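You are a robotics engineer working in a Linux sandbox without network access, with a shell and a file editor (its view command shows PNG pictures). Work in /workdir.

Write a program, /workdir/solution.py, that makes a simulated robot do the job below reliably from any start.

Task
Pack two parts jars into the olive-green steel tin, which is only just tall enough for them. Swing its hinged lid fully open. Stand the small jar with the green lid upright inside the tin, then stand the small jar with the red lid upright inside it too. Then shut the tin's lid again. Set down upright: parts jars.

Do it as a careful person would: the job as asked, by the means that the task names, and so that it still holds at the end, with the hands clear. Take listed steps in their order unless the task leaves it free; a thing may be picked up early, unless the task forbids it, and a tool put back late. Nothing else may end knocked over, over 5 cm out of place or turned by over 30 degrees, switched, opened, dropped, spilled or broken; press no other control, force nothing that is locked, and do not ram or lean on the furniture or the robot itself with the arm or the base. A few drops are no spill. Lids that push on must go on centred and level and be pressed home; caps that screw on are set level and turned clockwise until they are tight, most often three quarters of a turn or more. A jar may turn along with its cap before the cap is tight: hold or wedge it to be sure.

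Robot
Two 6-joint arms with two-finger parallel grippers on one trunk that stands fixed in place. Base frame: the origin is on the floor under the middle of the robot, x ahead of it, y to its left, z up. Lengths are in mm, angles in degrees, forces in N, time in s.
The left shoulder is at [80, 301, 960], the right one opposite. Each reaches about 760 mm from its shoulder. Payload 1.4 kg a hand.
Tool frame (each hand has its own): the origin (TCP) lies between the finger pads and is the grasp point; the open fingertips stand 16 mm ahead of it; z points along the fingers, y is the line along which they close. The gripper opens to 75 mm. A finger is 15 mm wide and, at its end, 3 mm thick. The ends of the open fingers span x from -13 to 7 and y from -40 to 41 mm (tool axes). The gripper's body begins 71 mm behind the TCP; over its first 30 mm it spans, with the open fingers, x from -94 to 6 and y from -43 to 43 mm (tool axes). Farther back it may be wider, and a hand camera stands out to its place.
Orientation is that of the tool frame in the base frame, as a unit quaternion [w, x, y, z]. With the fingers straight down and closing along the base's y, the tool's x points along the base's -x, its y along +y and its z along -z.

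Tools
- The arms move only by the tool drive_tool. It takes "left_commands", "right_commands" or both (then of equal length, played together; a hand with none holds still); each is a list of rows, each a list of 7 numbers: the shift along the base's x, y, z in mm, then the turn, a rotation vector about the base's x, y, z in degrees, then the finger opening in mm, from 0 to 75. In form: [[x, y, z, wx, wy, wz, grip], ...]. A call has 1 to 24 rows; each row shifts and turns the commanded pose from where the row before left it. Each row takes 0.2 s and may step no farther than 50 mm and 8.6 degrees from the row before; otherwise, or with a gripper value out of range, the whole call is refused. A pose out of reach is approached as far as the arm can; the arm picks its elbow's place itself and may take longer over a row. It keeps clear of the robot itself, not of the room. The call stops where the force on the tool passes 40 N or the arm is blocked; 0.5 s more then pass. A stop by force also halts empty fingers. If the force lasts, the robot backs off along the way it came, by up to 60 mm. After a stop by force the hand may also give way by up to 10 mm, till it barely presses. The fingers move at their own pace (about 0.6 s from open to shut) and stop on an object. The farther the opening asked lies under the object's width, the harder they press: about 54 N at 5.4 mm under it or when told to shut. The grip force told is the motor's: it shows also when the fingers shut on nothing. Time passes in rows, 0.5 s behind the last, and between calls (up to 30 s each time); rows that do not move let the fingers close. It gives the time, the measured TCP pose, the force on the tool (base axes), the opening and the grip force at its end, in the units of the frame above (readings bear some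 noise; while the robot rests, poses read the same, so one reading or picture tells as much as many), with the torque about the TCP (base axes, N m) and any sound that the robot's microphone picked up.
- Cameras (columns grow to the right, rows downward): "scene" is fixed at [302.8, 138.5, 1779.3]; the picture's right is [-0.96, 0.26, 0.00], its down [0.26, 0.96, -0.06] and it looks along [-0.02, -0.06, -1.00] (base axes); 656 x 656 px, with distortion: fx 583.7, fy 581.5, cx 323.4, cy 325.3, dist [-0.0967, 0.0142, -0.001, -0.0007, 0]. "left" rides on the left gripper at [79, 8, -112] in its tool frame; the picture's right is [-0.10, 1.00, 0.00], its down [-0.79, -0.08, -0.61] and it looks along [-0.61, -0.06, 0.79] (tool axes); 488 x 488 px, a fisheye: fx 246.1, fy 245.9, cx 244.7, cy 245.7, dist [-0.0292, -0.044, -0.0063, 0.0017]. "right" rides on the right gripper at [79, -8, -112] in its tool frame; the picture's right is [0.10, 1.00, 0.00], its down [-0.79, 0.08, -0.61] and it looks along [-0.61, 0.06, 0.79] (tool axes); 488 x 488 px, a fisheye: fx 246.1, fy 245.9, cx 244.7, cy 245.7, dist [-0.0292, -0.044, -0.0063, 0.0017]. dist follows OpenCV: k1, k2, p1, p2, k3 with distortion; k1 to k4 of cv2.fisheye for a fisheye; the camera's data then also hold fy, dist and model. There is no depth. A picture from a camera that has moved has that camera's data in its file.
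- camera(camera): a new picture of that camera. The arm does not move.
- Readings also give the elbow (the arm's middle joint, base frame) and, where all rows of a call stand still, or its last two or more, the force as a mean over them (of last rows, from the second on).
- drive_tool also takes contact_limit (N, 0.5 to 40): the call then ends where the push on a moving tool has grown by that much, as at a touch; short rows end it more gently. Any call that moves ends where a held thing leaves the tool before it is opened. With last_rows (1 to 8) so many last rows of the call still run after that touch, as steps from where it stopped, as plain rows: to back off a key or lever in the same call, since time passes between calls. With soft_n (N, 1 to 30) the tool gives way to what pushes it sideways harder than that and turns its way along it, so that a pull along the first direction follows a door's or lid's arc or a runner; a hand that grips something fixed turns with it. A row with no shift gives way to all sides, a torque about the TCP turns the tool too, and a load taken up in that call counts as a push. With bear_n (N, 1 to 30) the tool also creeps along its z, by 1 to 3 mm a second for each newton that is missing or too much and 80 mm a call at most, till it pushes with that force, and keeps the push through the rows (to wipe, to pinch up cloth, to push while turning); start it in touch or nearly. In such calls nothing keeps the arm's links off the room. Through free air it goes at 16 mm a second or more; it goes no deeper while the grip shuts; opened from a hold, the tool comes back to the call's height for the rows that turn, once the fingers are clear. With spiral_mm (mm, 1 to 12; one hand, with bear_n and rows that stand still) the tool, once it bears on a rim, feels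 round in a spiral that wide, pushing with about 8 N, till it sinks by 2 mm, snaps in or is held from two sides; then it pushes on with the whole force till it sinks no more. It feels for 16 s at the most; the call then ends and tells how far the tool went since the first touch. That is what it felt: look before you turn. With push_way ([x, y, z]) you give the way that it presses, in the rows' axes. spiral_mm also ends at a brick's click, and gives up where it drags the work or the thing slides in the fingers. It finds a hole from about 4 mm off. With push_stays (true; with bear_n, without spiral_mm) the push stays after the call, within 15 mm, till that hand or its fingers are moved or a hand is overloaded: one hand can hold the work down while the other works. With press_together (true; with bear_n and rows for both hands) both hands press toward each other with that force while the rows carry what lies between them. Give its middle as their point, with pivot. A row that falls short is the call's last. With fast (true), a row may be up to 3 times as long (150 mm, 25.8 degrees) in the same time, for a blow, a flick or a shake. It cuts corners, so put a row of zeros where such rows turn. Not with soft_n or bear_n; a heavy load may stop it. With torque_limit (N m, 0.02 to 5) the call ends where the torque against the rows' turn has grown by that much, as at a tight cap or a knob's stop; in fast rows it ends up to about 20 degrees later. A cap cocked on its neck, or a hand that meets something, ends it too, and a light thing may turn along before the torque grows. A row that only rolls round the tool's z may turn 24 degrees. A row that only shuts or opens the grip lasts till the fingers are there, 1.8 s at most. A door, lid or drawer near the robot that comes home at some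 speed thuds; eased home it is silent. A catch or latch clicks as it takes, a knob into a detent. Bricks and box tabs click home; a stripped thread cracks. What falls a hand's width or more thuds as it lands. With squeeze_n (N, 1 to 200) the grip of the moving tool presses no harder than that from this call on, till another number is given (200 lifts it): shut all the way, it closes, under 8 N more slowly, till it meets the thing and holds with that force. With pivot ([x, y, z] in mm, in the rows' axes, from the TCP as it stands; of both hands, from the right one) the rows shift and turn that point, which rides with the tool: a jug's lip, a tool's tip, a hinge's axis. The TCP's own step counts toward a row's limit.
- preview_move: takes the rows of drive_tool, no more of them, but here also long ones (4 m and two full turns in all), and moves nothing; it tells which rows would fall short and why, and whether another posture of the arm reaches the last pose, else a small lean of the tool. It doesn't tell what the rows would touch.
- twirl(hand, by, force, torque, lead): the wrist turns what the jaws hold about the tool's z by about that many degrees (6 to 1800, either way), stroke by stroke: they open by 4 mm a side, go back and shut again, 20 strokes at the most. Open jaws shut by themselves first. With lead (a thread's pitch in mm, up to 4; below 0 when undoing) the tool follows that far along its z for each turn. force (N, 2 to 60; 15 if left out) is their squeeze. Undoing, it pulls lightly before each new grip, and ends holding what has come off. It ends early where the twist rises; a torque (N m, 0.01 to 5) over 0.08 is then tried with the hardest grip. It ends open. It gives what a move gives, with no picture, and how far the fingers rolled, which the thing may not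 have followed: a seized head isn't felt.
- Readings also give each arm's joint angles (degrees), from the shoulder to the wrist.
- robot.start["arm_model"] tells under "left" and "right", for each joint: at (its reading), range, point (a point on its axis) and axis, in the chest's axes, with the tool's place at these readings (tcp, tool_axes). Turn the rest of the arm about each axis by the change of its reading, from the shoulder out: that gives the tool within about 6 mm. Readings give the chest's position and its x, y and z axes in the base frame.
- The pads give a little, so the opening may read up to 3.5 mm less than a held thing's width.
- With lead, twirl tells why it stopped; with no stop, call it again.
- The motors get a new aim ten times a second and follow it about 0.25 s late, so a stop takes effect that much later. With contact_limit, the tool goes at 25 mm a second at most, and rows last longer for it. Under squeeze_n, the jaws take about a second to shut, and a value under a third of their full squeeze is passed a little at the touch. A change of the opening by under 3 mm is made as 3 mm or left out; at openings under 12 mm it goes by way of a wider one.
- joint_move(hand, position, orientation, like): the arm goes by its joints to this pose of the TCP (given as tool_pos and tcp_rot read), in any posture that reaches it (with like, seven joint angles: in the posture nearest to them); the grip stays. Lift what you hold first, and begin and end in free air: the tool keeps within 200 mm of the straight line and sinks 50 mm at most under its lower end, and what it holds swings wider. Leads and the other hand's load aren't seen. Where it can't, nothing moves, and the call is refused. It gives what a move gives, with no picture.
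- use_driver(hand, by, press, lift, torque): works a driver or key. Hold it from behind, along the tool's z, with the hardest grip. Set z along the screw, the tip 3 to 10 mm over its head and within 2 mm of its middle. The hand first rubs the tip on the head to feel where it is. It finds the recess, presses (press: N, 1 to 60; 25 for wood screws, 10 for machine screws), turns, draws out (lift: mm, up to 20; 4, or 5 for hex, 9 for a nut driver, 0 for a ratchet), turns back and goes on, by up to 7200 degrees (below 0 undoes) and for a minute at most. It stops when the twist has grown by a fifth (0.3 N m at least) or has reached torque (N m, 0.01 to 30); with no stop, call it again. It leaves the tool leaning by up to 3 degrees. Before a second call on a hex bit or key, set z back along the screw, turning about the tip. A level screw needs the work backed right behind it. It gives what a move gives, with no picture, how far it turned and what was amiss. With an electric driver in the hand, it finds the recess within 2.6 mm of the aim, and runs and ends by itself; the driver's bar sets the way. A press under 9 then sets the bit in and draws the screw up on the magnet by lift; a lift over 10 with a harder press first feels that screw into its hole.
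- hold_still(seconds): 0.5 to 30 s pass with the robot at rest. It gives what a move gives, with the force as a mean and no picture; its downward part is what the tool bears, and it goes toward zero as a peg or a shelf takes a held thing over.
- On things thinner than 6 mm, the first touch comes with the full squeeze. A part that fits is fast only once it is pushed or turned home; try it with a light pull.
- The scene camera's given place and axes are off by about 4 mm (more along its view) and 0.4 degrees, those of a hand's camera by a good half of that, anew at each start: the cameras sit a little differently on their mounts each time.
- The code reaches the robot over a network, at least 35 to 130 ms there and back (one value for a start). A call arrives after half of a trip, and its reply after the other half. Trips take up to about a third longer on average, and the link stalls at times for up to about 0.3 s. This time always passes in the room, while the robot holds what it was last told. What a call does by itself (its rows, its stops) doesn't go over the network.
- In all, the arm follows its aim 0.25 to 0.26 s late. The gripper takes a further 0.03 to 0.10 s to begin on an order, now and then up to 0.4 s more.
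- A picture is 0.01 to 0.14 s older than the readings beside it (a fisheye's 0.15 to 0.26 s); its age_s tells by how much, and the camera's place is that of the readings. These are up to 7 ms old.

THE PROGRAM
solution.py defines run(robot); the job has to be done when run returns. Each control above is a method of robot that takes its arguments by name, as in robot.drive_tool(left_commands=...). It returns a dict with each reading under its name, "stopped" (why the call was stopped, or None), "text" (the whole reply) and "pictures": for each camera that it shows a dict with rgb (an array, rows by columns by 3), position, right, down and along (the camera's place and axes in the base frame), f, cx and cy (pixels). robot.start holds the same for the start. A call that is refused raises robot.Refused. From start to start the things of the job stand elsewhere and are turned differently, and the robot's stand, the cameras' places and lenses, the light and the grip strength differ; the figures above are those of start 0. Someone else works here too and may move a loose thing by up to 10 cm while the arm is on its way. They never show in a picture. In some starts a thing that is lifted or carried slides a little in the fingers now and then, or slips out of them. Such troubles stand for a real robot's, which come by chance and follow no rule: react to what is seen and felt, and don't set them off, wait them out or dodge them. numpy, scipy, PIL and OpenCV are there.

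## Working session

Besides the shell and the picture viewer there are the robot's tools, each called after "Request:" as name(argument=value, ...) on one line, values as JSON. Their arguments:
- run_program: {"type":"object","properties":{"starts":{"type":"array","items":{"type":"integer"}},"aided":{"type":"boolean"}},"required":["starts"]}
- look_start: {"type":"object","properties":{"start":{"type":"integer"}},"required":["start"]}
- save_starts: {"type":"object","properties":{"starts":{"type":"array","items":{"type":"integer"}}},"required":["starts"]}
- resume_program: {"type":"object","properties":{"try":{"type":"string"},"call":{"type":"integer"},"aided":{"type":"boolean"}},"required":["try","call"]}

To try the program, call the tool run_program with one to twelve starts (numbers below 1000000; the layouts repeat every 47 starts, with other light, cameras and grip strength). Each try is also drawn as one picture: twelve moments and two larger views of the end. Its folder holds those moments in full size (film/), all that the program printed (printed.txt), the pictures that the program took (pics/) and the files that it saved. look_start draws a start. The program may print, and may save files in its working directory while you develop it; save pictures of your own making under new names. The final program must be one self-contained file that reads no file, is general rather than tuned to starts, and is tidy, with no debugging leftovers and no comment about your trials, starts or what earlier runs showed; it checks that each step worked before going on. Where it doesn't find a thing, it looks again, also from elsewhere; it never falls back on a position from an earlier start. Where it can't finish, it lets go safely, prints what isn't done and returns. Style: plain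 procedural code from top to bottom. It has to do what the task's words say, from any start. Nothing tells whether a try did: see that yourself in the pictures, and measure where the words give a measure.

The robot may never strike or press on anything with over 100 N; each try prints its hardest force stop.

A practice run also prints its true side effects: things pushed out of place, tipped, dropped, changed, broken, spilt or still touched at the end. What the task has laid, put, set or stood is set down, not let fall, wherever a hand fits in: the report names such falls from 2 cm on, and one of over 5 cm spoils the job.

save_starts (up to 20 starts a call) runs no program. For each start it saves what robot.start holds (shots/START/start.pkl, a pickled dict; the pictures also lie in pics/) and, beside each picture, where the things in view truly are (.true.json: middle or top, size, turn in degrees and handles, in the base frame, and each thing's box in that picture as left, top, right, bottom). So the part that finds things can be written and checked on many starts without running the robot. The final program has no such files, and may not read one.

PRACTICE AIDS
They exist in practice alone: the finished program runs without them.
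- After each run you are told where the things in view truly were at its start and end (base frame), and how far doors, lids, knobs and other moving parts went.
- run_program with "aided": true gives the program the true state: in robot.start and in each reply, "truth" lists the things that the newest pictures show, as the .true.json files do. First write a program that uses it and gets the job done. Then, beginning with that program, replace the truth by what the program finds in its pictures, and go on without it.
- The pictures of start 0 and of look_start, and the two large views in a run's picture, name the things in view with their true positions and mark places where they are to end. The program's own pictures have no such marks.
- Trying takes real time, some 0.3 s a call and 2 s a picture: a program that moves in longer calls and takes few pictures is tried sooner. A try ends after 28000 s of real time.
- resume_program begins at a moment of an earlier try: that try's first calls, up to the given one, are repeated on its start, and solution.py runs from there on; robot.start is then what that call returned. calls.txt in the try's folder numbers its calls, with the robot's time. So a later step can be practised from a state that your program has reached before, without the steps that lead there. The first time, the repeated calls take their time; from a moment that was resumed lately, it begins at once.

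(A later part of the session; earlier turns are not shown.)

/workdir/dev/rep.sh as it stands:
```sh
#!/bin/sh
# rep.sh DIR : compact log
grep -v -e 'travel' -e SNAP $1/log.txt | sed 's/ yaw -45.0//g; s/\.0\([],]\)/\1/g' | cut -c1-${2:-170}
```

```bash
cd /workdir && cat src/d_motion.py src/e_job.py
```

```text
# ---------------------------------------------------------------- moving
# The rig is a dict: the robot, its latest reading, and for each hand the commanded pose ("aim"),
# the commanded opening, the trim that makes up for the sag of its joints, and the doubt about JOINT_ERROR.

JOINT_LAG = np.array([0.2, 0.7, 0.35, 0.2, 0.2, 0.2])


def read_pose(rig, hand):
    w, x, y, z = rig["reading"][hand + "_tcp_rot"]
    return make_pose(rig["reading"][hand + "_tool_pos"], Rotation.from_quat([x, y, z, w]).as_matrix())


def make_rig(robot):
    rig = {"robot": robot, "reading": robot.start}
    rig["aim"] = {hand: read_pose(rig, hand) for hand in HANDS}
    rig["opening"] = {hand: JAR_OPENING for hand in HANDS}
    rig["trim"] = {hand: np.zeros(6) for hand in HANDS}
    rig["doubt"] = {hand: np.diag(np.array([1.0, 1.5, 1.5, 2.0, 2.0, 3.5]) ** 2) for hand in HANDS}
    return rig


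def joints_of(rig, hand):
    return solve_arm(hand, read_pose(rig, hand))[0] + JOINT_ERROR[hand]


def pose_of(rig, hand):
    return tool_pose(hand, joints_of(rig, hand))


def width_of(rig, hand):
    return rig["reading"][hand + "_width"]


def is_holding(rig, hand):
    return rig["opening"][hand] == 0.0 and 38.0 < width_of(rig, hand) < 50.0


def nearest_joints(hand, poses):
    """Joint angles for poses; a pose that is out of reach is approached as far as the arm can."""
    joints = np.clip(solve_arm(hand, poses)[0] - JOINT_ERROR[hand], 1.5 - JOINT_LIMITS, JOINT_LIMITS - 1.5)
    joints[..., 2] = np.maximum(joints[..., 2], 24.0)
    return joints + JOINT_ERROR[hand]


def subdivide(hand, path, step):
    """A path of joint angles cut into pieces of at most this many mm, and as many degrees as a sixth of it."""
    pieces = [path[:1]]
    for start, end in zip(path[:-1], path[1:]):
        poses = tool_pose(hand, np.linspace(start, end, 9))
        shift = np.linalg.norm(np.diff(poses[:, :3, 3], axis=0), axis=1).max()
        turned = np.linalg.norm(turn_vector(poses[1:, :3, :3] @ poses[:-1, :3, :3].transpose(0, 2, 1)), axis=1).max()
        count = int(np.ceil(8 * max(shift / step, turned / min(step / 2, 6.0)) + 1e-6))
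        pieces.append(np.linspace(start, end, count + 1)[1:])
    return np.vstack(pieces)


def send_rows(rig, hand, rows, **options):
    """Play rows on one hand. False where the robot stopped short."""
    for first in range(0, len(rows), 24):
        commands = [[*map(float, row), float(rig["opening"][hand])] for row in rows[first:first + 24]]
        rig["reading"] = rig["robot"].drive_tool(**{hand + "_commands": commands}, **options)
        if rig["reading"]["stopped"] or "out of reach" in rig["reading"]["text"]:
            LOG('STOPPED', rig["reading"]["stopped"], rig["reading"]["text"][-300:])
            rig["trim"][hand] = np.zeros(6)
            rig["aim"][hand] = read_pose(rig, hand)
            return False
    return True


def drive(rig, hand, path, step=12.0, **options):
    """Move through a list of joint angles, leading each joint by what its friction holds back."""
    path = subdivide(hand, np.vstack([joints_of(rig, hand), *path]), step)
    lead = JOINT_LAG * np.tanh(np.diff(path, axis=0) / 0.15) + rig["trim"][hand]
    aims = tool_pose(hand, np.clip(path[1:] - JOINT_ERROR[hand] + lead, -JOINT_LIMITS, JOINT_LIMITS))
    aims = np.concatenate([[rig["aim"][hand]], aims])
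    rows = np.hstack([np.diff(aims[:, :3, 3], axis=0), turn_vector(aims[1:, :3, :3] @ aims[:-1, :3, :3].transpose(0, 2, 1))])
    parts = np.ceil(np.maximum(np.linalg.norm(rows[:, :3], axis=1) / 48, np.linalg.norm(rows[:, 3:], axis=1) / 8.2) + 1e-9)
    rows = np.repeat(rows / parts[:, None], parts.astype(int), axis=0)
    rig["aim"][hand] = aims[-1]
    return send_rows(rig, hand, np.vstack([rows, np.zeros(6)]), **options)


def move(rig, hand, poses, step=12.0):
    return drive(rig, hand, nearest_joints(hand, np.array(poses)), step)


def settle(rig, hand, pose, tolerance=1.5):
    """Move to a pose and work off the miss that the soft joints leave."""
    goal = nearest_joints(hand, pose)
    for _ in range(4):
        if not drive(rig, hand, [goal]):
            return False
        miss = np.linalg.norm((pose_of(rig, hand) - tool_pose(hand, goal))[:3, 3])
        if miss < tolerance or miss > 15:
            break
        rig["trim"][hand] = np.clip(rig["trim"][hand] + 0.5 * (goal - joints_of(rig, hand)), -2.0, 2.0)
    return miss < 5.0


def set_fingers(rig, hand, opening, squeeze=200):
    rig["opening"][hand] = opening
    send_rows(rig, hand, np.zeros((3, 6)), squeeze_n=squeeze)
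    return width_of(rig, hand)


def clearance_at(hand, joints, opening, obstacles, carried):
    """For each set of joint angles: the room to the known things, and the height over the clutter on the bench."""
    poses = tool_pose(hand, joints)
    centres, radii = body_balls(hand, poses, opening)
    if carried is not None:
        jar_centres, jar_radii = jar_balls(poses @ carried)
        centres, radii = np.concatenate([centres, jar_centres], -2), np.concatenate([radii, jar_radii])
    lowest = (centres[..., 2] - radii).min(-1)
    return np.minimum(gaps(centres, radii, obstacles), lowest - BENCH), lowest - CLUTTER_TOP


def plan_travel(hand, start, goal, opening, obstacles, carried):
    """A clear way between two sets of joint angles, or None. Three via points are bred over some rounds."""
    random = np.random.default_rng(0)
    for spread in (1.0, 1.6, 2.2):
        mean = np.array([[0.05, 0, 0, 50], [0.5, 0, 0, 70], [0.95, 0, 0, 50]]) * [1, 1, 1, spread]
        scatter = np.tile([0.1, 35, 35, 45], (3, 1)) * spread
        kept = np.array([mean, mean * [1, 0, 0, 0]])
        for _ in range(int(4 * spread)):
            genes = np.concatenate([kept, random.normal(mean, scatter, (30, 3, 4))])
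            vias = start + genes[..., :1].clip(0, 1) * (goal - start)
            vias = nearest_joints(hand, shifted(tool_pose(hand, vias), genes[..., 1:]))
            paths = np.concatenate([np.tile(start, (len(vias), 1, 1)), vias, np.tile(goal, (len(vias), 1, 1))], 1)
            steps = np.diff(paths, axis=1)
            samples = paths[:, :-1, None] + steps[:, :, None] * np.arange(0.0625, 1, 0.125)[:, None]
            room, headroom = clearance_at(hand, samples, opening, obstacles, carried)
            badness = 0.12 + np.maximum(1 - room / 40, 0) ** 2 + 30 * np.maximum(1 - room / 14, 0) ** 2
            badness += 0.5 * np.clip(1 - headroom / 25, 0, 1.5) ** 2
            order = np.argsort((badness.mean(-1) * np.linalg.norm(steps * [7, 7, 5, 4, 3, 1.5], axis=-1)).sum(-1))
            kept = genes[order[:6]]
            mean, scatter = kept.mean(0), 0.6 * kept.std(0) + 0.4 * scatter
            if room[order[0]].min() > 30 and headroom[order[0]].min() > 15:
                break
        path = paths[order[0]]
        room = clearance_at(hand, subdivide(hand, path, 8.0), opening, obstacles, carried)[0]
        LOG('travel', hand, spread, room[0], room.min(), room[-1], tool_pose(hand, path)[1:, :3, 3].round())
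        if room.min() > min(room[0] - 3, room[-1] - 3, 8.0):
            return path
    return None


def travel(rig, hand, goal, world, carried=None):
    """Go to joint angles by a clear way. carried is a held jar's pose in the tool frame."""
    opening = max(width_of(rig, hand), rig["opening"][hand])
    path = plan_travel(hand, joints_of(rig, hand), goal, opening, obstacles_in(world), carried)
    return path is not None and drive(rig, hand, path[1:], 30.0)


def look(rig, camera):
    """A new view, in which the arms are masked. It holds the same view without the mask as "bare"."""
    picture = rig["robot"].camera(camera=camera)["pictures"][camera]
    correction = pose_of(rig, camera) @ np.linalg.inv(read_pose(rig, camera)) if camera in HANDS else np.eye(4)
    view = bare = make_view(picture, correction)
    for hand in HANDS:
        view = masked(view, *body_balls(hand, pose_of(rig, hand), width_of(rig, hand)))
    return {**view, "bare": bare}


def calibrate(rig, hand, seen, known):
    """Learn the joints' errors from a thing whose pose is known and which this hand's camera has just seen.

    Returns the correction that this brings to all that the camera has seen from here.
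    """
    before = np.linalg.inv(pose_of(rig, hand))
    trials = tool_pose(hand, joints_of(rig, hand) + np.vstack([np.zeros(6), np.eye(6)])) @ before @ seen
    misses = np.hstack([(trials - known)[:, :3, 3], turn_vector(trials[:, :3, :3] @ known[:3, :3].T)])
    effect, doubt = (misses[1:] - misses[0]).T, rig["doubt"][hand] + 0.3 ** 2 * np.eye(6)
    gain = doubt @ effect.T @ np.linalg.inv(effect @ doubt @ effect.T + np.diag(np.array([12, 12, 3, 1.2, 1.2, 1.2]) ** 2))
    JOINT_ERROR[hand] = np.clip(JOINT_ERROR[hand] - gain @ misses[0], -7.0, 7.0)
    rig["doubt"][hand] = doubt - gain @ effect @ doubt
    LOG('calibrate', hand, JOINT_ERROR[hand])
    return pose_of(rig, hand) @ before


# ---------------------------------------------------------------- looking the bench over

PARK_SWINGS = (35.0, 65.0, 10.0, -15.0, 90.0)
SEARCH_SWINGS = (-15.0, -45.0, 15.0)


def folded(hand, outward):
    """Joint angles with the arm drawn in and swung outward by this much."""
    return np.array([outward if hand == "left" else -outward, -5.0, 100.0, 75.0, 0.0, 0.0])


def parks_for(rig, hand):
    """Parking postures, sorted by how much of the bench they hide from the scene camera."""
    eye = np.array(rig["robot"].start["pictures"]["scene"]["position"], float)
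    ways = unit(np.array([(x, y, BENCH + 50) for x in range(200, 751, 50) for y in range(-400, 341, 50)]) - eye)
    hidden = []
    for order, swing in enumerate(PARK_SWINGS):
        centres, radii = body_balls(hand, tool_pose(hand, folded(hand, swing)), JAR_OPENING)
        misses = np.linalg.norm(np.cross(ways[:, None], centres - eye), axis=-1) - radii
        hidden.append((misses.min(1) < 10).sum() + order)
    return [folded(hand, PARK_SWINGS[index]) for index in np.argsort(hidden)]


def park(rig, world, hand, joints):
    if is_holding(rig, hand):
        return False
    return np.abs(joints_of(rig, hand) - joints).max() < 8 or travel(rig, hand, joints, world)


def views_of_bench(rig, world):
    """Views from ever more places: from the scene camera past the parked arms, then from the hands."""
    parks = {hand: parks_for(rig, hand) for hand in HANDS}
    for choice in (0, 1):
        for hand in HANDS:
            park(rig, world, hand, parks[hand][choice])
        yield look(rig, "scene")
    for swing in SEARCH_SWINGS:
        for hand in HANDS:
            if park(rig, world, hand, folded(hand, swing) + [0, 15, 0, -5, 0, 0]):
                yield look(rig, hand)
            park(rig, world, hand, parks[hand][0])


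def survey(rig, world):
    """Find tin and jars anew. Returns what could not be found."""
    packed = {colour: np.linalg.inv(world["tin"]) @ jar for colour, jar in world["jars"].items() if is_inside(world, jar)}
    tin, jars = None, {}
    for view in views_of_bench(rig, world):
        tin = tin or find_tin(view, (0.0, LID_OPEN) if world["angle"] < 50 else (LID_OPEN, 0.0)) or find_tin(view, (20.0, 50.0, 80.0))
        for colour in ("green", "red", "blue"):
            if colour not in jars and colour not in packed:
                jar = find_jar(view, colour)
                if jar is not None:
                    jars[colour] = jar
        missing = [f"the {colour} jar" for colour in ("green", "red") if colour not in jars and colour not in packed]
        missing += [] if tin else ["the tin"]
        if not missing:
            break
    if tin:
        world["tin"] = tin[0]
        world["angle"] = world["angle"] if abs(tin[1] - world["angle"]) < 10 else tin[1]
        world["jars"] = {**jars, **{colour: tin[0] @ jar for colour, jar in packed.items()}}
    LOG('survey', missing, tin and (tin[0][:2, 3], yaw_of(tin[0]), tin[1]), {c: j[:3, 3] for c, j in world["jars"].items()})
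    return missing


def sight_tin(rig, world, hand, view, learn=False, angle_slack=2.0):
    """Bring the world into line with the tin as this hand's camera shows it. False if it is not there."""
    angles = [world["angle"] + d for d in (0, -8, -16, 8) if abs(d) <= angle_slack]
    found = locate_tin(view, world["tin"], angles, angle_slack)
    if found is None:
        return False
    tin, world["angle"] = found
    if learn:
        tin = calibrate(rig, hand, tin, world["tin"]) @ tin
    change = tin @ np.linalg.inv(world["tin"])
    world["jars"] = {colour: change @ jar if is_inside(world, jar) else shifted(jar, learn * (tin - world["tin"])[:3, 3])
                     for colour, jar in world["jars"].items()}
    world["tin"] = tin
    return True


# ---------------------------------------------------------------- the lid

def back_away(rig, hand, distance):
    pose = pose_of(rig, hand)
    return move(rig, hand, [backed_off(pose, d) for d in np.linspace(0, distance, 5)[1:]])


def lead_handle(rig, world, end_tin, end_angle):
    """Pinch the handle's bar, lead it till tin and lid stand as asked, and let go."""
    _, hand, way = plan_lead(world, end_tin, end_angle)
    if hand is None:
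        _, hand, way = plan_lead(world, end_tin, end_angle, least_room=2.5)
    if hand is None:
        return False
    step = np.linalg.inv(world["tin"]) @ end_tin
    rig["opening"][hand] = BAR_OPENING + 16
    if not travel(rig, hand, nearest_joints(hand, backed_off(way[0], 60)), world):
        return False
    for distance in (60, 28):
        if distance < 60:
            rig["opening"][hand] = BAR_OPENING
            settle(rig, hand, backed_off(way[0], distance))
        expected = lid_frame(world["tin"], world["angle"])
        if not sight_tin(rig, world, hand, look(rig, hand), learn=distance == 60, angle_slack=4.0 if world["angle"] > 1 else 1.0):
            back_away(rig, hand, 60 - distance + 5)
            return False
        better = plan_lead(world, world["tin"] @ step, end_angle, (hand,), way[0], least_room=2.5)[2] if distance == 60 else None
        change = apply(lid_frame(world["tin"], world["angle"]), [BAR]) - apply(expected, [BAR])
        way = shifted(way, change) if better is None else better

    arrived = settle(rig, hand, backed_off(way[0], 14), 2.5) and settle(rig, hand, way[0])
    held = arrived and 3.0 < set_fingers(rig, hand, 0.0, 12 if end_angle != world["angle"] else 20) < 9.0
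    LOG('pinch', arrived, width_of(rig, hand), (pose_of(rig, hand) - way[0])[:3, 3])
    if held:
        held = move(rig, hand, way[1:], 9.0) and 3.0 < width_of(rig, hand) < 9.0
        world["jars"] = {colour: world["tin"] @ step @ np.linalg.inv(world["tin"]) @ jar if is_inside(world, jar) else jar
                         for colour, jar in world["jars"].items()}
        world["tin"], world["angle"] = world["tin"] @ step, end_angle
        LOG('led', held, width_of(rig, hand), (pose_of(rig, hand) - way[-1])[:3, 3])
    set_fingers(rig, hand, BAR_OPENING)
    back_away(rig, hand, 55)
    if not sight_tin(rig, world, hand, look(rig, hand), angle_slack=16.0):
        world["angle"] = LID_OPEN / 2
    return held


# ---------------------------------------------------------------- the jars

def take_jar(rig, world, colour, hand, grip):
    """Grip a jar and lift it off the bench. Returns its pose in the tool frame, or None."""
    rig["opening"][hand] = JAR_OPENING
    if not travel(rig, hand, nearest_joints(hand, backed_off(grip, 65)), world):
        return None
    for distance in (65, 32):
        if distance < 65:
            settle(rig, hand, backed_off(grip, distance))
        jar = locate_jar(look(rig, hand), colour, world["jars"][colour], 30 if distance == 65 else 12)
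        if jar is None:
            back_away(rig, hand, 70 - distance)
            return None
        change = (jar - world["jars"][colour])[:3, 3]
        world["jars"][colour] = shifted(world["jars"][colour], change)
        grip = shifted(grip, change)

    arrived = settle(rig, hand, backed_off(grip, 15), 2.5) and settle(rig, hand, grip)
    held = arrived and 38.0 < set_fingers(rig, hand, 0.0) < 50.0
    LOG('grip', arrived, width_of(rig, hand), rig["reading"][hand + "_gripper_force"], (pose_of(rig, hand) - grip)[:3, 3])
    if not held:
        set_fingers(rig, hand, JAR_OPENING)
        back_away(rig, hand, 65)
        return None
    carried = np.linalg.inv(pose_of(rig, hand)) @ world["jars"].pop(colour)
    move(rig, hand, [shifted(pose_of(rig, hand), height * UP) for height in (LIFT / 2, LIFT)])
    return carried


def set_jar_down(rig, world, colour, hand, carried, release, height):
    """Lower a carried jar from this height till it stands, let go, and rise. False if something is in its way."""
    lowered = all(settle(rig, hand, shifted(release, h * UP), 2.5) and is_holding(rig, hand) for h in (height / 2, 14.0))
    if lowered:
        move(rig, hand, [shifted(release, -5.0 * UP)], 5.0)
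        lowered = (pose_of(rig, hand) - release)[2, 3] < 8.0
    LOG('lowered', lowered, width_of(rig, hand), (pose_of(rig, hand) - release)[:3, 3], rig["reading"][hand + "_force"])
    here = pose_of(rig, hand)
    if lowered:
        drive(rig, hand, [joints_of(rig, hand)])
        set_fingers(rig, hand, RELEASE_OPENING)
        world["jars"][colour] = here @ carried
    move(rig, hand, [shifted(here, h * UP) for h in np.linspace(0, release[2, 3] + height - here[2, 3], 6)[1:]])
    return lowered


def put_in_tin(rig, world, colour, hand, carried, release):
    """Stand the carried jar in the tin and see that it stands there."""
    for attempt in range(4):
        if not travel(rig, hand, nearest_joints(hand, shifted(release, OVER_RIM * UP)), world, carried) or not is_holding(rig, hand):
            return False
        view = look(rig, hand)
        tool = pose_of(rig, hand)
        jar = locate_jar(view["bare"], colour, tool @ carried, 6, (6, 6, 10, 5, 5, 0))
        if jar is not None:
            carried = np.linalg.inv(tool) @ jar
        if not sight_tin(rig, world, hand, masked(view, *jar_balls(tool @ carried)), learn=attempt == 0, angle_slack=4.0):
            return False
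        release = plan_release(world, colour, hand, carried, release)
        if release is None:
            return False
        above = shifted(release, OVER_RIM * UP)
        if np.linalg.norm((above - pose_of(rig, hand))[:2, 3]) < 14 and turn_between(above, pose_of(rig, hand)) < 11:
            settle(rig, hand, above, 2.5)
            if set_jar_down(rig, world, colour, hand, carried, release, OVER_RIM):
                break
    else:
        return False
    jar = locate_jar(look(rig, hand), colour, world["jars"][colour], 12, (10, 10, 8, 4, 4, 0))
    if jar is None or abs(into(world["tin"], jar[:3, 3])[2] - 2 - JAR_HEIGHT) > 8:
        del world["jars"][colour]
        return False
    world["jars"][colour] = jar
    return True


def pack_jar(rig, world, colour):
    first = not any(is_inside(world, jar) for jar in world["jars"].values())
    _, hand, grip, _, release = plan_transfer(world, colour, (plan_packing(world)[1],) if first else (-1, 1))
    if hand is None:
        return False
    carried = take_jar(rig, world, colour, hand, grip)
    if carried is None:
        return False
    origin = shifted(pose_of(rig, hand), -LIFT * UP)
    packed = put_in_tin(rig, world, colour, hand, carried, release)
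    if is_holding(rig, hand) and travel(rig, hand, nearest_joints(hand, shifted(origin, LIFT * UP)), world, carried):
        set_jar_down(rig, world, colour, hand, carried, origin, 30.0)
    return packed


# ---------------------------------------------------------------- the job

def run(robot):
    rig = make_rig(robot)
    world = {"tin": make_pose([0, 0, -1000.0]), "angle": 0.0, "jars": {}}
    home = None
    for _ in range(10):
        missing = survey(rig, world)
        if missing:
            print("Not done: could not find " + " and ".join(missing))
            return
        home = world["tin"] if home is None else home
        loose = [colour for colour in ("green", "red") if not is_inside(world, world["jars"][colour])]
        if loose and world["angle"] < LID_OPEN - 3:
            place = plan_tin_place(world) if world["angle"] < 5 and len(loose) == 2 else world["tin"]
            if place is world["tin"]:
                lead_handle(rig, world, place, LID_OPEN + 2)
            else:
                lead_handle(rig, world, place, 0.0)
        elif loose:
            pack_jar(rig, world, loose[0])
        elif world["angle"] > 2.5:
            lead_handle(rig, world, world["tin"], -1.0)
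        elif np.linalg.norm((world["tin"] - home)[:2, 3]) > 22 or turn_between(world["tin"], home) > 12:
            lead_handle(rig, world, home, 0.0)
        else:
            print("Done: both jars stand in the tin and its lid is shut.")
            return
    print("Not done")
```

```bash
cd /workdir && ls runs runs/009_start3 | head -70; for s in 3 4; do echo == $s; dev/rep.sh runs/009_start$s 190; done
```

```text
runs:
003_start33
004_start33
005_start33
006_start1
006_start33
006_start6
007_start19
007_start26
007_start33
008_start33
009_start10
009_start3
009_start33
009_start4
009_start8
009_start9

runs/009_start3:
calls.txt
film
film.png
log.txt
pics
printed.txt
snap001.pkl
snap002.pkl
snap003.pkl
snap004.pkl
snap005.pkl
snap006.pkl
snap007.pkl
snap008.pkl
snap009.pkl
snap010.pkl
snap011.pkl
snap012.pkl
snap013.pkl
snap014.pkl
snap015.pkl
snap016.pkl
snap017.pkl
snap018.pkl
snap019.pkl
solution.py
== 3
   6.9 TRUTH lid=-0.0 red=[380, 140, 802]
   6.9 survey () ([450.6 -27. ] 50.64 0.44) {green:[ 623.9 -102.1 808. ] red:[384.3 138.7 808. ] blue:[ 715.8 -165.5 808. ]}
   6.9 tin place 1.13
  16.2 TRUTH lid=-0.0 steel=[447, -25, 781] yaw 51.0 green=[621, -100, 802] red=[380, 140, 802]
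  16.2 locate_tin 0.87 0.84 [0.7 0.8 2.5] [ 0.6 -1.2 -1.2] 0.10
  16.2 calibrate left [ 0.2 0.2 0. 0. -0.6 -1.2]
  19.9 TRUTH lid=-0.0 steel=[447, -25, 781] yaw 51.0 green=[621, -100, 802] red=[380, 140, 802]
  19.9 locate_tin 0.88 0.78 [0.6 0.4 1. ] [0.1 0.1 0. ] 0.13
  26.5 pinch True 5.70 [-0.3 0.7 -1.9]
  31.9 led True 5.70 [ 0.8 -0. -1.3]
  35.7 TRUTH lid=98.4 red=[380, 140, 802] steel=[446, -24, 781] yaw 51.0 green=[621, -100, 802]
  35.7 locate_tin 0.88 0.88 [-1.5 3.3 -4.9] [0.6 0.7 0.9] 97.43
  43.6 TRUTH lid=98.4 red=[380, 140, 802]
  43.6 survey () ([450.2 -26.1] 50.98 98.76) {green:[ 623.7 -102.1 808. ] red:[384.5 138.7 808. ] blue:[ 715.8 -165.5 808. ]}
  50.3 TRUTH lid=98.4 green=[621, -100, 802] steel=[446, -24, 781] yaw 51.0
  50.3 locate_jar green 1.00 1.00 [ 4.3 3.6 -5.5] [-0.9 0.4 -0. ]
  53.1 TRUTH lid=98.4 green=[621, -100, 802] steel=[446, -24, 781] yaw 51.0
  53.1 locate_jar green 0.95 1.00 [0.8 1. 0.9] [-1. 0.2 -0. ]
  60.0 grip True 43.90 52.10 [-1.3 -0.1 -2.8]
  65.2 TRUTH lid=98.4 green=[474, -9, 889] yaw -5.0 tilt 1 steel=[446, -24, 781] yaw 51.0 red=[380, 140, 802]
  65.2 locate_jar green 0.57 1.00 [ 2.3 3.9 -4.2] [-10.6 4.8 0. ]
  65.2 locate_tin 0.95 0.38 [-0.9 2.6 -1.7] [-2.3 0.4 -0.7] 97.82
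  65.2 calibrate right [-0.2 -0.1 0. -0.8 1.2 -0.1]
  72.1 lowered True 43.70 [ 2.7 1.4 -1.7] (0.40 0.10 3.00)
  77.3 TRUTH lid=98.5 green=[478, -2, 804] yaw -5.0 steel=[446, -24, 781] yaw 51.0 red=[380, 140, 802]
  77.3 locate_jar green 1.00 1.00 [ 0.5 -3.7 1. ] [ 0.6 -0.6 -0. ]
  83.0 TRUTH lid=98.5 red=[380, 140, 802]
  83.0 survey () ([450.2 -26.2] 51.01 98.81) {red:[384.6 138.5 808. ] blue:[ 715.7 -165.5 808. ] green:[483.5 -3.9 809.3]}
  91.3 TRUTH lid=98.5 red=[380, 140, 802] green=[478, -2, 804] yaw -5.0 steel=[446, -24, 781] yaw 51.0
  91.3 locate_jar red 1.00 1.00 [5. 6.2 0.9] [ 0.4 -0.4 0. ]
  96.0 TRUTH lid=98.5 red=[380, 140, 802] green=[478, -2, 804] yaw -5.0 steel=[446, -24, 781] yaw 51.0
  96.0 locate_jar red 1.00 1.00 [-2.2 0.6 1.3] [ 0.3 -0.4 0. ]
 103.2 grip True 43.40 51.70 [-1.7 -1.3 -0.8]
 110.0 TRUTH lid=98.5 red=[436, -57, 883] yaw -24.0 tilt 1 green=[478, -2, 804] yaw -5.0 steel=[446, -24, 781] yaw 51.0
 110.0 locate_jar red 0.95 1.00 [ 0.5 0.4 -0.7] [-0.2 -0.5 -0. ]
 110.0 locate_tin 1.00 0.59 [ 1.7 7.8 -0.7] [-0.1 0.2 0.2] 99.03
 110.0 calibrate right [-0.4 -0.3 0.1 -0.8 1.2 -0.1]
 117.9 lowered True 43.40 [ 0.1 1.1 -1.6] (2.20 0.70 4.40)
 122.9 TRUTH lid=98.6 red=[432, -54, 804] yaw -28.0 green=[478, -2, 804] yaw -5.0 steel=[446, -24, 781] yaw 51.0
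 122.9 locate_jar red 1.00 1.00 [ 1.2 0.6 -1.3] [-0.9 -0.9 -0. ]
 127.7 TRUTH lid=98.6
 127.7 survey () ([450.3 -26.2] 50.98 98.91) {blue:[ 715.7 -165.4 808. ] green:[483.6 -3.9 809.3] red:[437.7 -54.4 807.1]}
 136.1 TRUTH lid=98.6 red=[432, -54, 804] yaw -28.0 green=[478, -2, 804] yaw -5.0 steel=[446, -24, 781] yaw 51.0
 136.1 locate_tin 0.95 0.89 [-3.1 3.3 -3.6] [0.9 0.3 0.6] 97.85
 136.1 calibrate left [ 0.1 0.2 -0.1 -0.3 -0.8 -1.3]
 140.8 TRUTH lid=98.6 red=[432, -54, 804] yaw -28.0 green=[478, -2, 804] yaw -5.0 steel=[446, -24, 781] yaw 51.0
 140.8 locate_tin 0.92 0.86 [0.7 0.6 0. ] [0.2 0.2 0.2] 98.01
 147.2 pinch True 5.70 [-0.7 0.2 0. ]
 147.2 HEARD heard: thud
 152.6 led True 5.70 [-0.7 1.1 2.4]
 156.8 TRUTH lid=-0.0 green=[477, -1, 804] yaw -5.0 red=[432, -54, 804] yaw -28.0 steel=[446, -24, 781] yaw 51.0
 156.8 locate_tin 0.87 0.82 [ 0.5 -0.5 1.2] [-0.2 -0.1 -0.1] 1.06
 164.5 TRUTH lid=-0.0
 164.5 survey () ([449.7 -26. ] 51.16 0.42) {blue:[ 715.7 -165.4 808. ] green:[482.9 -3.6 809.3] red:[437.2 -54.3 807.1]}
 164.5 END cpu 7.91
== 4
   7.1 TRUTH lid=-0.0
   7.1 survey () ([498.3 -10.3] -39.02 0.32) {green:[ 557.9 -190.2 808. ] red:[319.2 51.5 808. ] blue:[ 649.1 -254. 808. ]}
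   7.1 tin place 1.53
  14.1 TRUTH lid=-0.0 steel=[499, -11, 781] yaw -39.0 red=[319, 49, 802] green=[559, -191, 802]
  14.1 locate_tin 0.98 0.96 [-3.6 -3.2 0.6] [-0.2 1.9 -2.4] 0.32
  14.1 calibrate left [ 0.1 0.2 0. -0.9 1.5 -1.4]
  18.0 TRUTH lid=-0.0 steel=[499, -11, 781] yaw -39.0 red=[319, 49, 802] green=[559, -191, 802]
  18.0 locate_tin 0.96 0.86 [ 0.8 2.2 -1.7] [-0.2 -0.1 0.2] 0.58
  26.8 pinch True 5.90 [ 1.4 -0.2 -0. ]
  35.5 led True 5.70 [-3.9 1. 1.8]
  39.5 TRUTH lid=97.4 steel=[510, -18, 781] yaw -32.0
  39.5 locate_tin 0.88 0.84 [10.4 1. -3.1] [ 1.2 -1.5 7.2] 97.10
  46.6 TRUTH lid=97.4
  46.6 survey () ([509.4 -17.4] -32.30 97.32) {green:[ 557.9 -190.3 808. ] red:[319.2 51.4 808. ] blue:[ 649.2 -253.9 808. ]}
  52.3 TRUTH lid=97.4 green=[559, -191, 802] steel=[510, -18, 781] yaw -32.0
  52.3 locate_jar green 1.00 1.00 [4.6 0.9 2.3] [ 0.1 -1.3 -0. ]
  55.0 TRUTH lid=97.4 green=[559, -191, 802] steel=[510, -18, 781] yaw -32.0
  55.0 locate_jar green 1.00 1.00 [-0.4 0.8 -0.9] [-0.2 -1.6 -0. ]
  59.3 grip True 45.40 53.30 [0.8 0.2 0.2]
  64.2 TRUTH lid=97.4 green=[532, -53, 880] yaw -17.0 tilt 1 steel=[510, -18, 781] yaw -32.0 red=[319, 49, 802]
  64.2 locate_jar green 0.92 1.00 [ 1.7 -1.4 -0.2] [ 1.5 -2.8 -0. ]
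  64.2 locate_tin 0.88 0.32 [ 6.1 10.5 5. ] [ 1.4 -1.4 -3.2] 96.38
  64.2 calibrate right [ 0. 0.3 0.2 0.1 0.4 -3.1]
  76.0 lowered True 45.20 [ 1.1 0.5 -2.4] (-2.10 -0.90 2.40)
  81.1 TRUTH lid=97.5 green=[537, -41, 804] yaw -26.0 steel=[510, -18, 781] yaw -32.0 red=[319, 49, 802]
  81.1 locate_jar green 1.00 1.00 [0.8 1.9 0.6] [-0.2 0. -0. ]
  86.9 TRUTH lid=97.5
  86.9 survey () ([509.5 -17.4] -32.28 97.32) {red:[319.2 51.5 808. ] blue:[ 649. -254. 808.] green:[539.2 -42. 808.2]}
  94.3 TRUTH lid=97.5 green=[537, -41, 804] yaw -26.0 steel=[510, -18, 781] yaw -32.0
  94.3 locate_tin 0.91 0.88 [ 3.3 7.4 -4.4] [ 0.7 -1. 0. ] 97.35
  94.3 calibrate left [-0.2 -0.1 0.2 -0.8 1.7 -2.3]
  96.1 TRUTH lid=97.5 green=[537, -41, 804] yaw -26.0 steel=[510, -18, 781] yaw -32.0
  96.1 locate_tin 0.94 0.78 [ 1.7 -1. 0.6] [ 0.2 -0.4 0.1] 97.62
 101.6 pinch True 5.90 [ 1.8 1.3 -0.9]
 102.8 led True 5.90 [-0.3 -0.5 1.6]
 107.2 TRUTH lid=98.7 green=[537, -41, 804] yaw -26.0 steel=[510, -18, 781] yaw -32.0
 107.2 locate_tin 0.91 0.85 [ 0.1 3.6 -0.2] [-0.1 0.4 0.2] 98.37
 114.2 TRUTH lid=98.7
 114.2 survey () ([509.8 -17. ] -32.37 98.49) {red:[319.4 51.5 808. ] blue:[ 649. -254. 808.] green:[539.4 -41.7 808.2]}
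 122.6 TRUTH lid=98.7 red=[319, 49, 802] steel=[510, -18, 781] yaw -32.0 green=[537, -41, 804] yaw -26.0
 122.6 locate_jar red 1.00 1.00 [ 2.9 -2.6 2.2] [-0.4 0.1 -0. ]
 127.5 TRUTH lid=98.7 red=[319, 49, 802] steel=[510, -18, 781] yaw -32.0 green=[537, -41, 804] yaw -26.0
 127.5 locate_jar red 0.87 1.00 [0.1 0.1 0.2] [-0.2 0. -0. ]
 132.8 grip True 44.60 52.90 [ 0.2 0.9 -0.7]
 139.5 TRUTH lid=98.7 red=[477, -11, 885] yaw 52.0 tilt 2 green=[537, -41, 804] yaw -26.0 steel=[510, -18, 781] yaw -32.0
 139.5 locate_jar red 0.95 1.00 [-0.2 -0.9 -2. ] [-0.3 -1.1 0. ]
 139.5 locate_tin 0.96 0.59 [2.4 0.5 2.6] [-0.9 0.5 1. ] 98.46
 139.5 calibrate left [-0.5 -0.1 0.4 -0.8 2. -2. ]
 145.6 lowered True 44.60 [-0.1 -1.3 -1.5] (0.50 0.20 3.70)
 151.0 TRUTH lid=98.8 red=[478, -8, 804] yaw 54.0 green=[537, -41, 804] yaw -26.0 steel=[510, -18, 781] yaw -32.0
 151.0 locate_jar red 1.00 1.00 [-0.7 -1.4 0.5] [ 1. 0.7 -0. ]
 157.9 TRUTH lid=98.8
 157.9 survey () ([509.8 -17.1] -32.42 98.58) {blue:[ 649.1 -254. 808. ] green:[539.4 -41.8 808.2] red:[477.7 -9.3 809. ]}
 165.1 TRUTH lid=98.8 red=[478, -8, 804] yaw 54.0 green=[537, -41, 804] yaw -26.0 steel=[510, -18, 781] yaw -32.0
 165.1 locate_tin 0.89 0.86 [-0.3 1.2 -2.8] [ 0.6 -0.3 0.1] 98.98
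 165.1 calibrate left [-0.6 -0.3 0.5 -0.8 2.1 -2.2]
 169.1 TRUTH lid=98.8 red=[478, -8, 804] yaw 54.0 green=[537, -41, 804] yaw -26.0 steel=[510, -18, 781] yaw -32.0
 169.1 locate_tin 0.93 0.77 [ 1.3 -0.2 0. ] [ 0.1 -0.2 -0. ] 98.70
 175.5 pinch True 5.90 [ 1.6 0.5 -0.5]
 180.9 HEARD heard: thud
 184.2 led True 5.90 [1.3 0.6 1.1]
 188.1 TRUTH lid=-0.0 red=[478, -7, 804] yaw 54.0 green=[538, -40, 804] yaw -26.0 steel=[511, -17, 781] yaw -32.0
 188.1 locate_tin 0.96 0.88 [-0.4 -1.4 2.9] [-0.5 0.6 0. ] 0.93
 193.9 TRUTH lid=-0.0
 193.9 survey () ([510.3 -15.9] -32.53 -0.15) {blue:[ 649.1 -253.9 808. ] green:[539.9 -40.6 808.2] red:[478.3 -8.1 809. ]}
 193.9 END cpu 8.50
```

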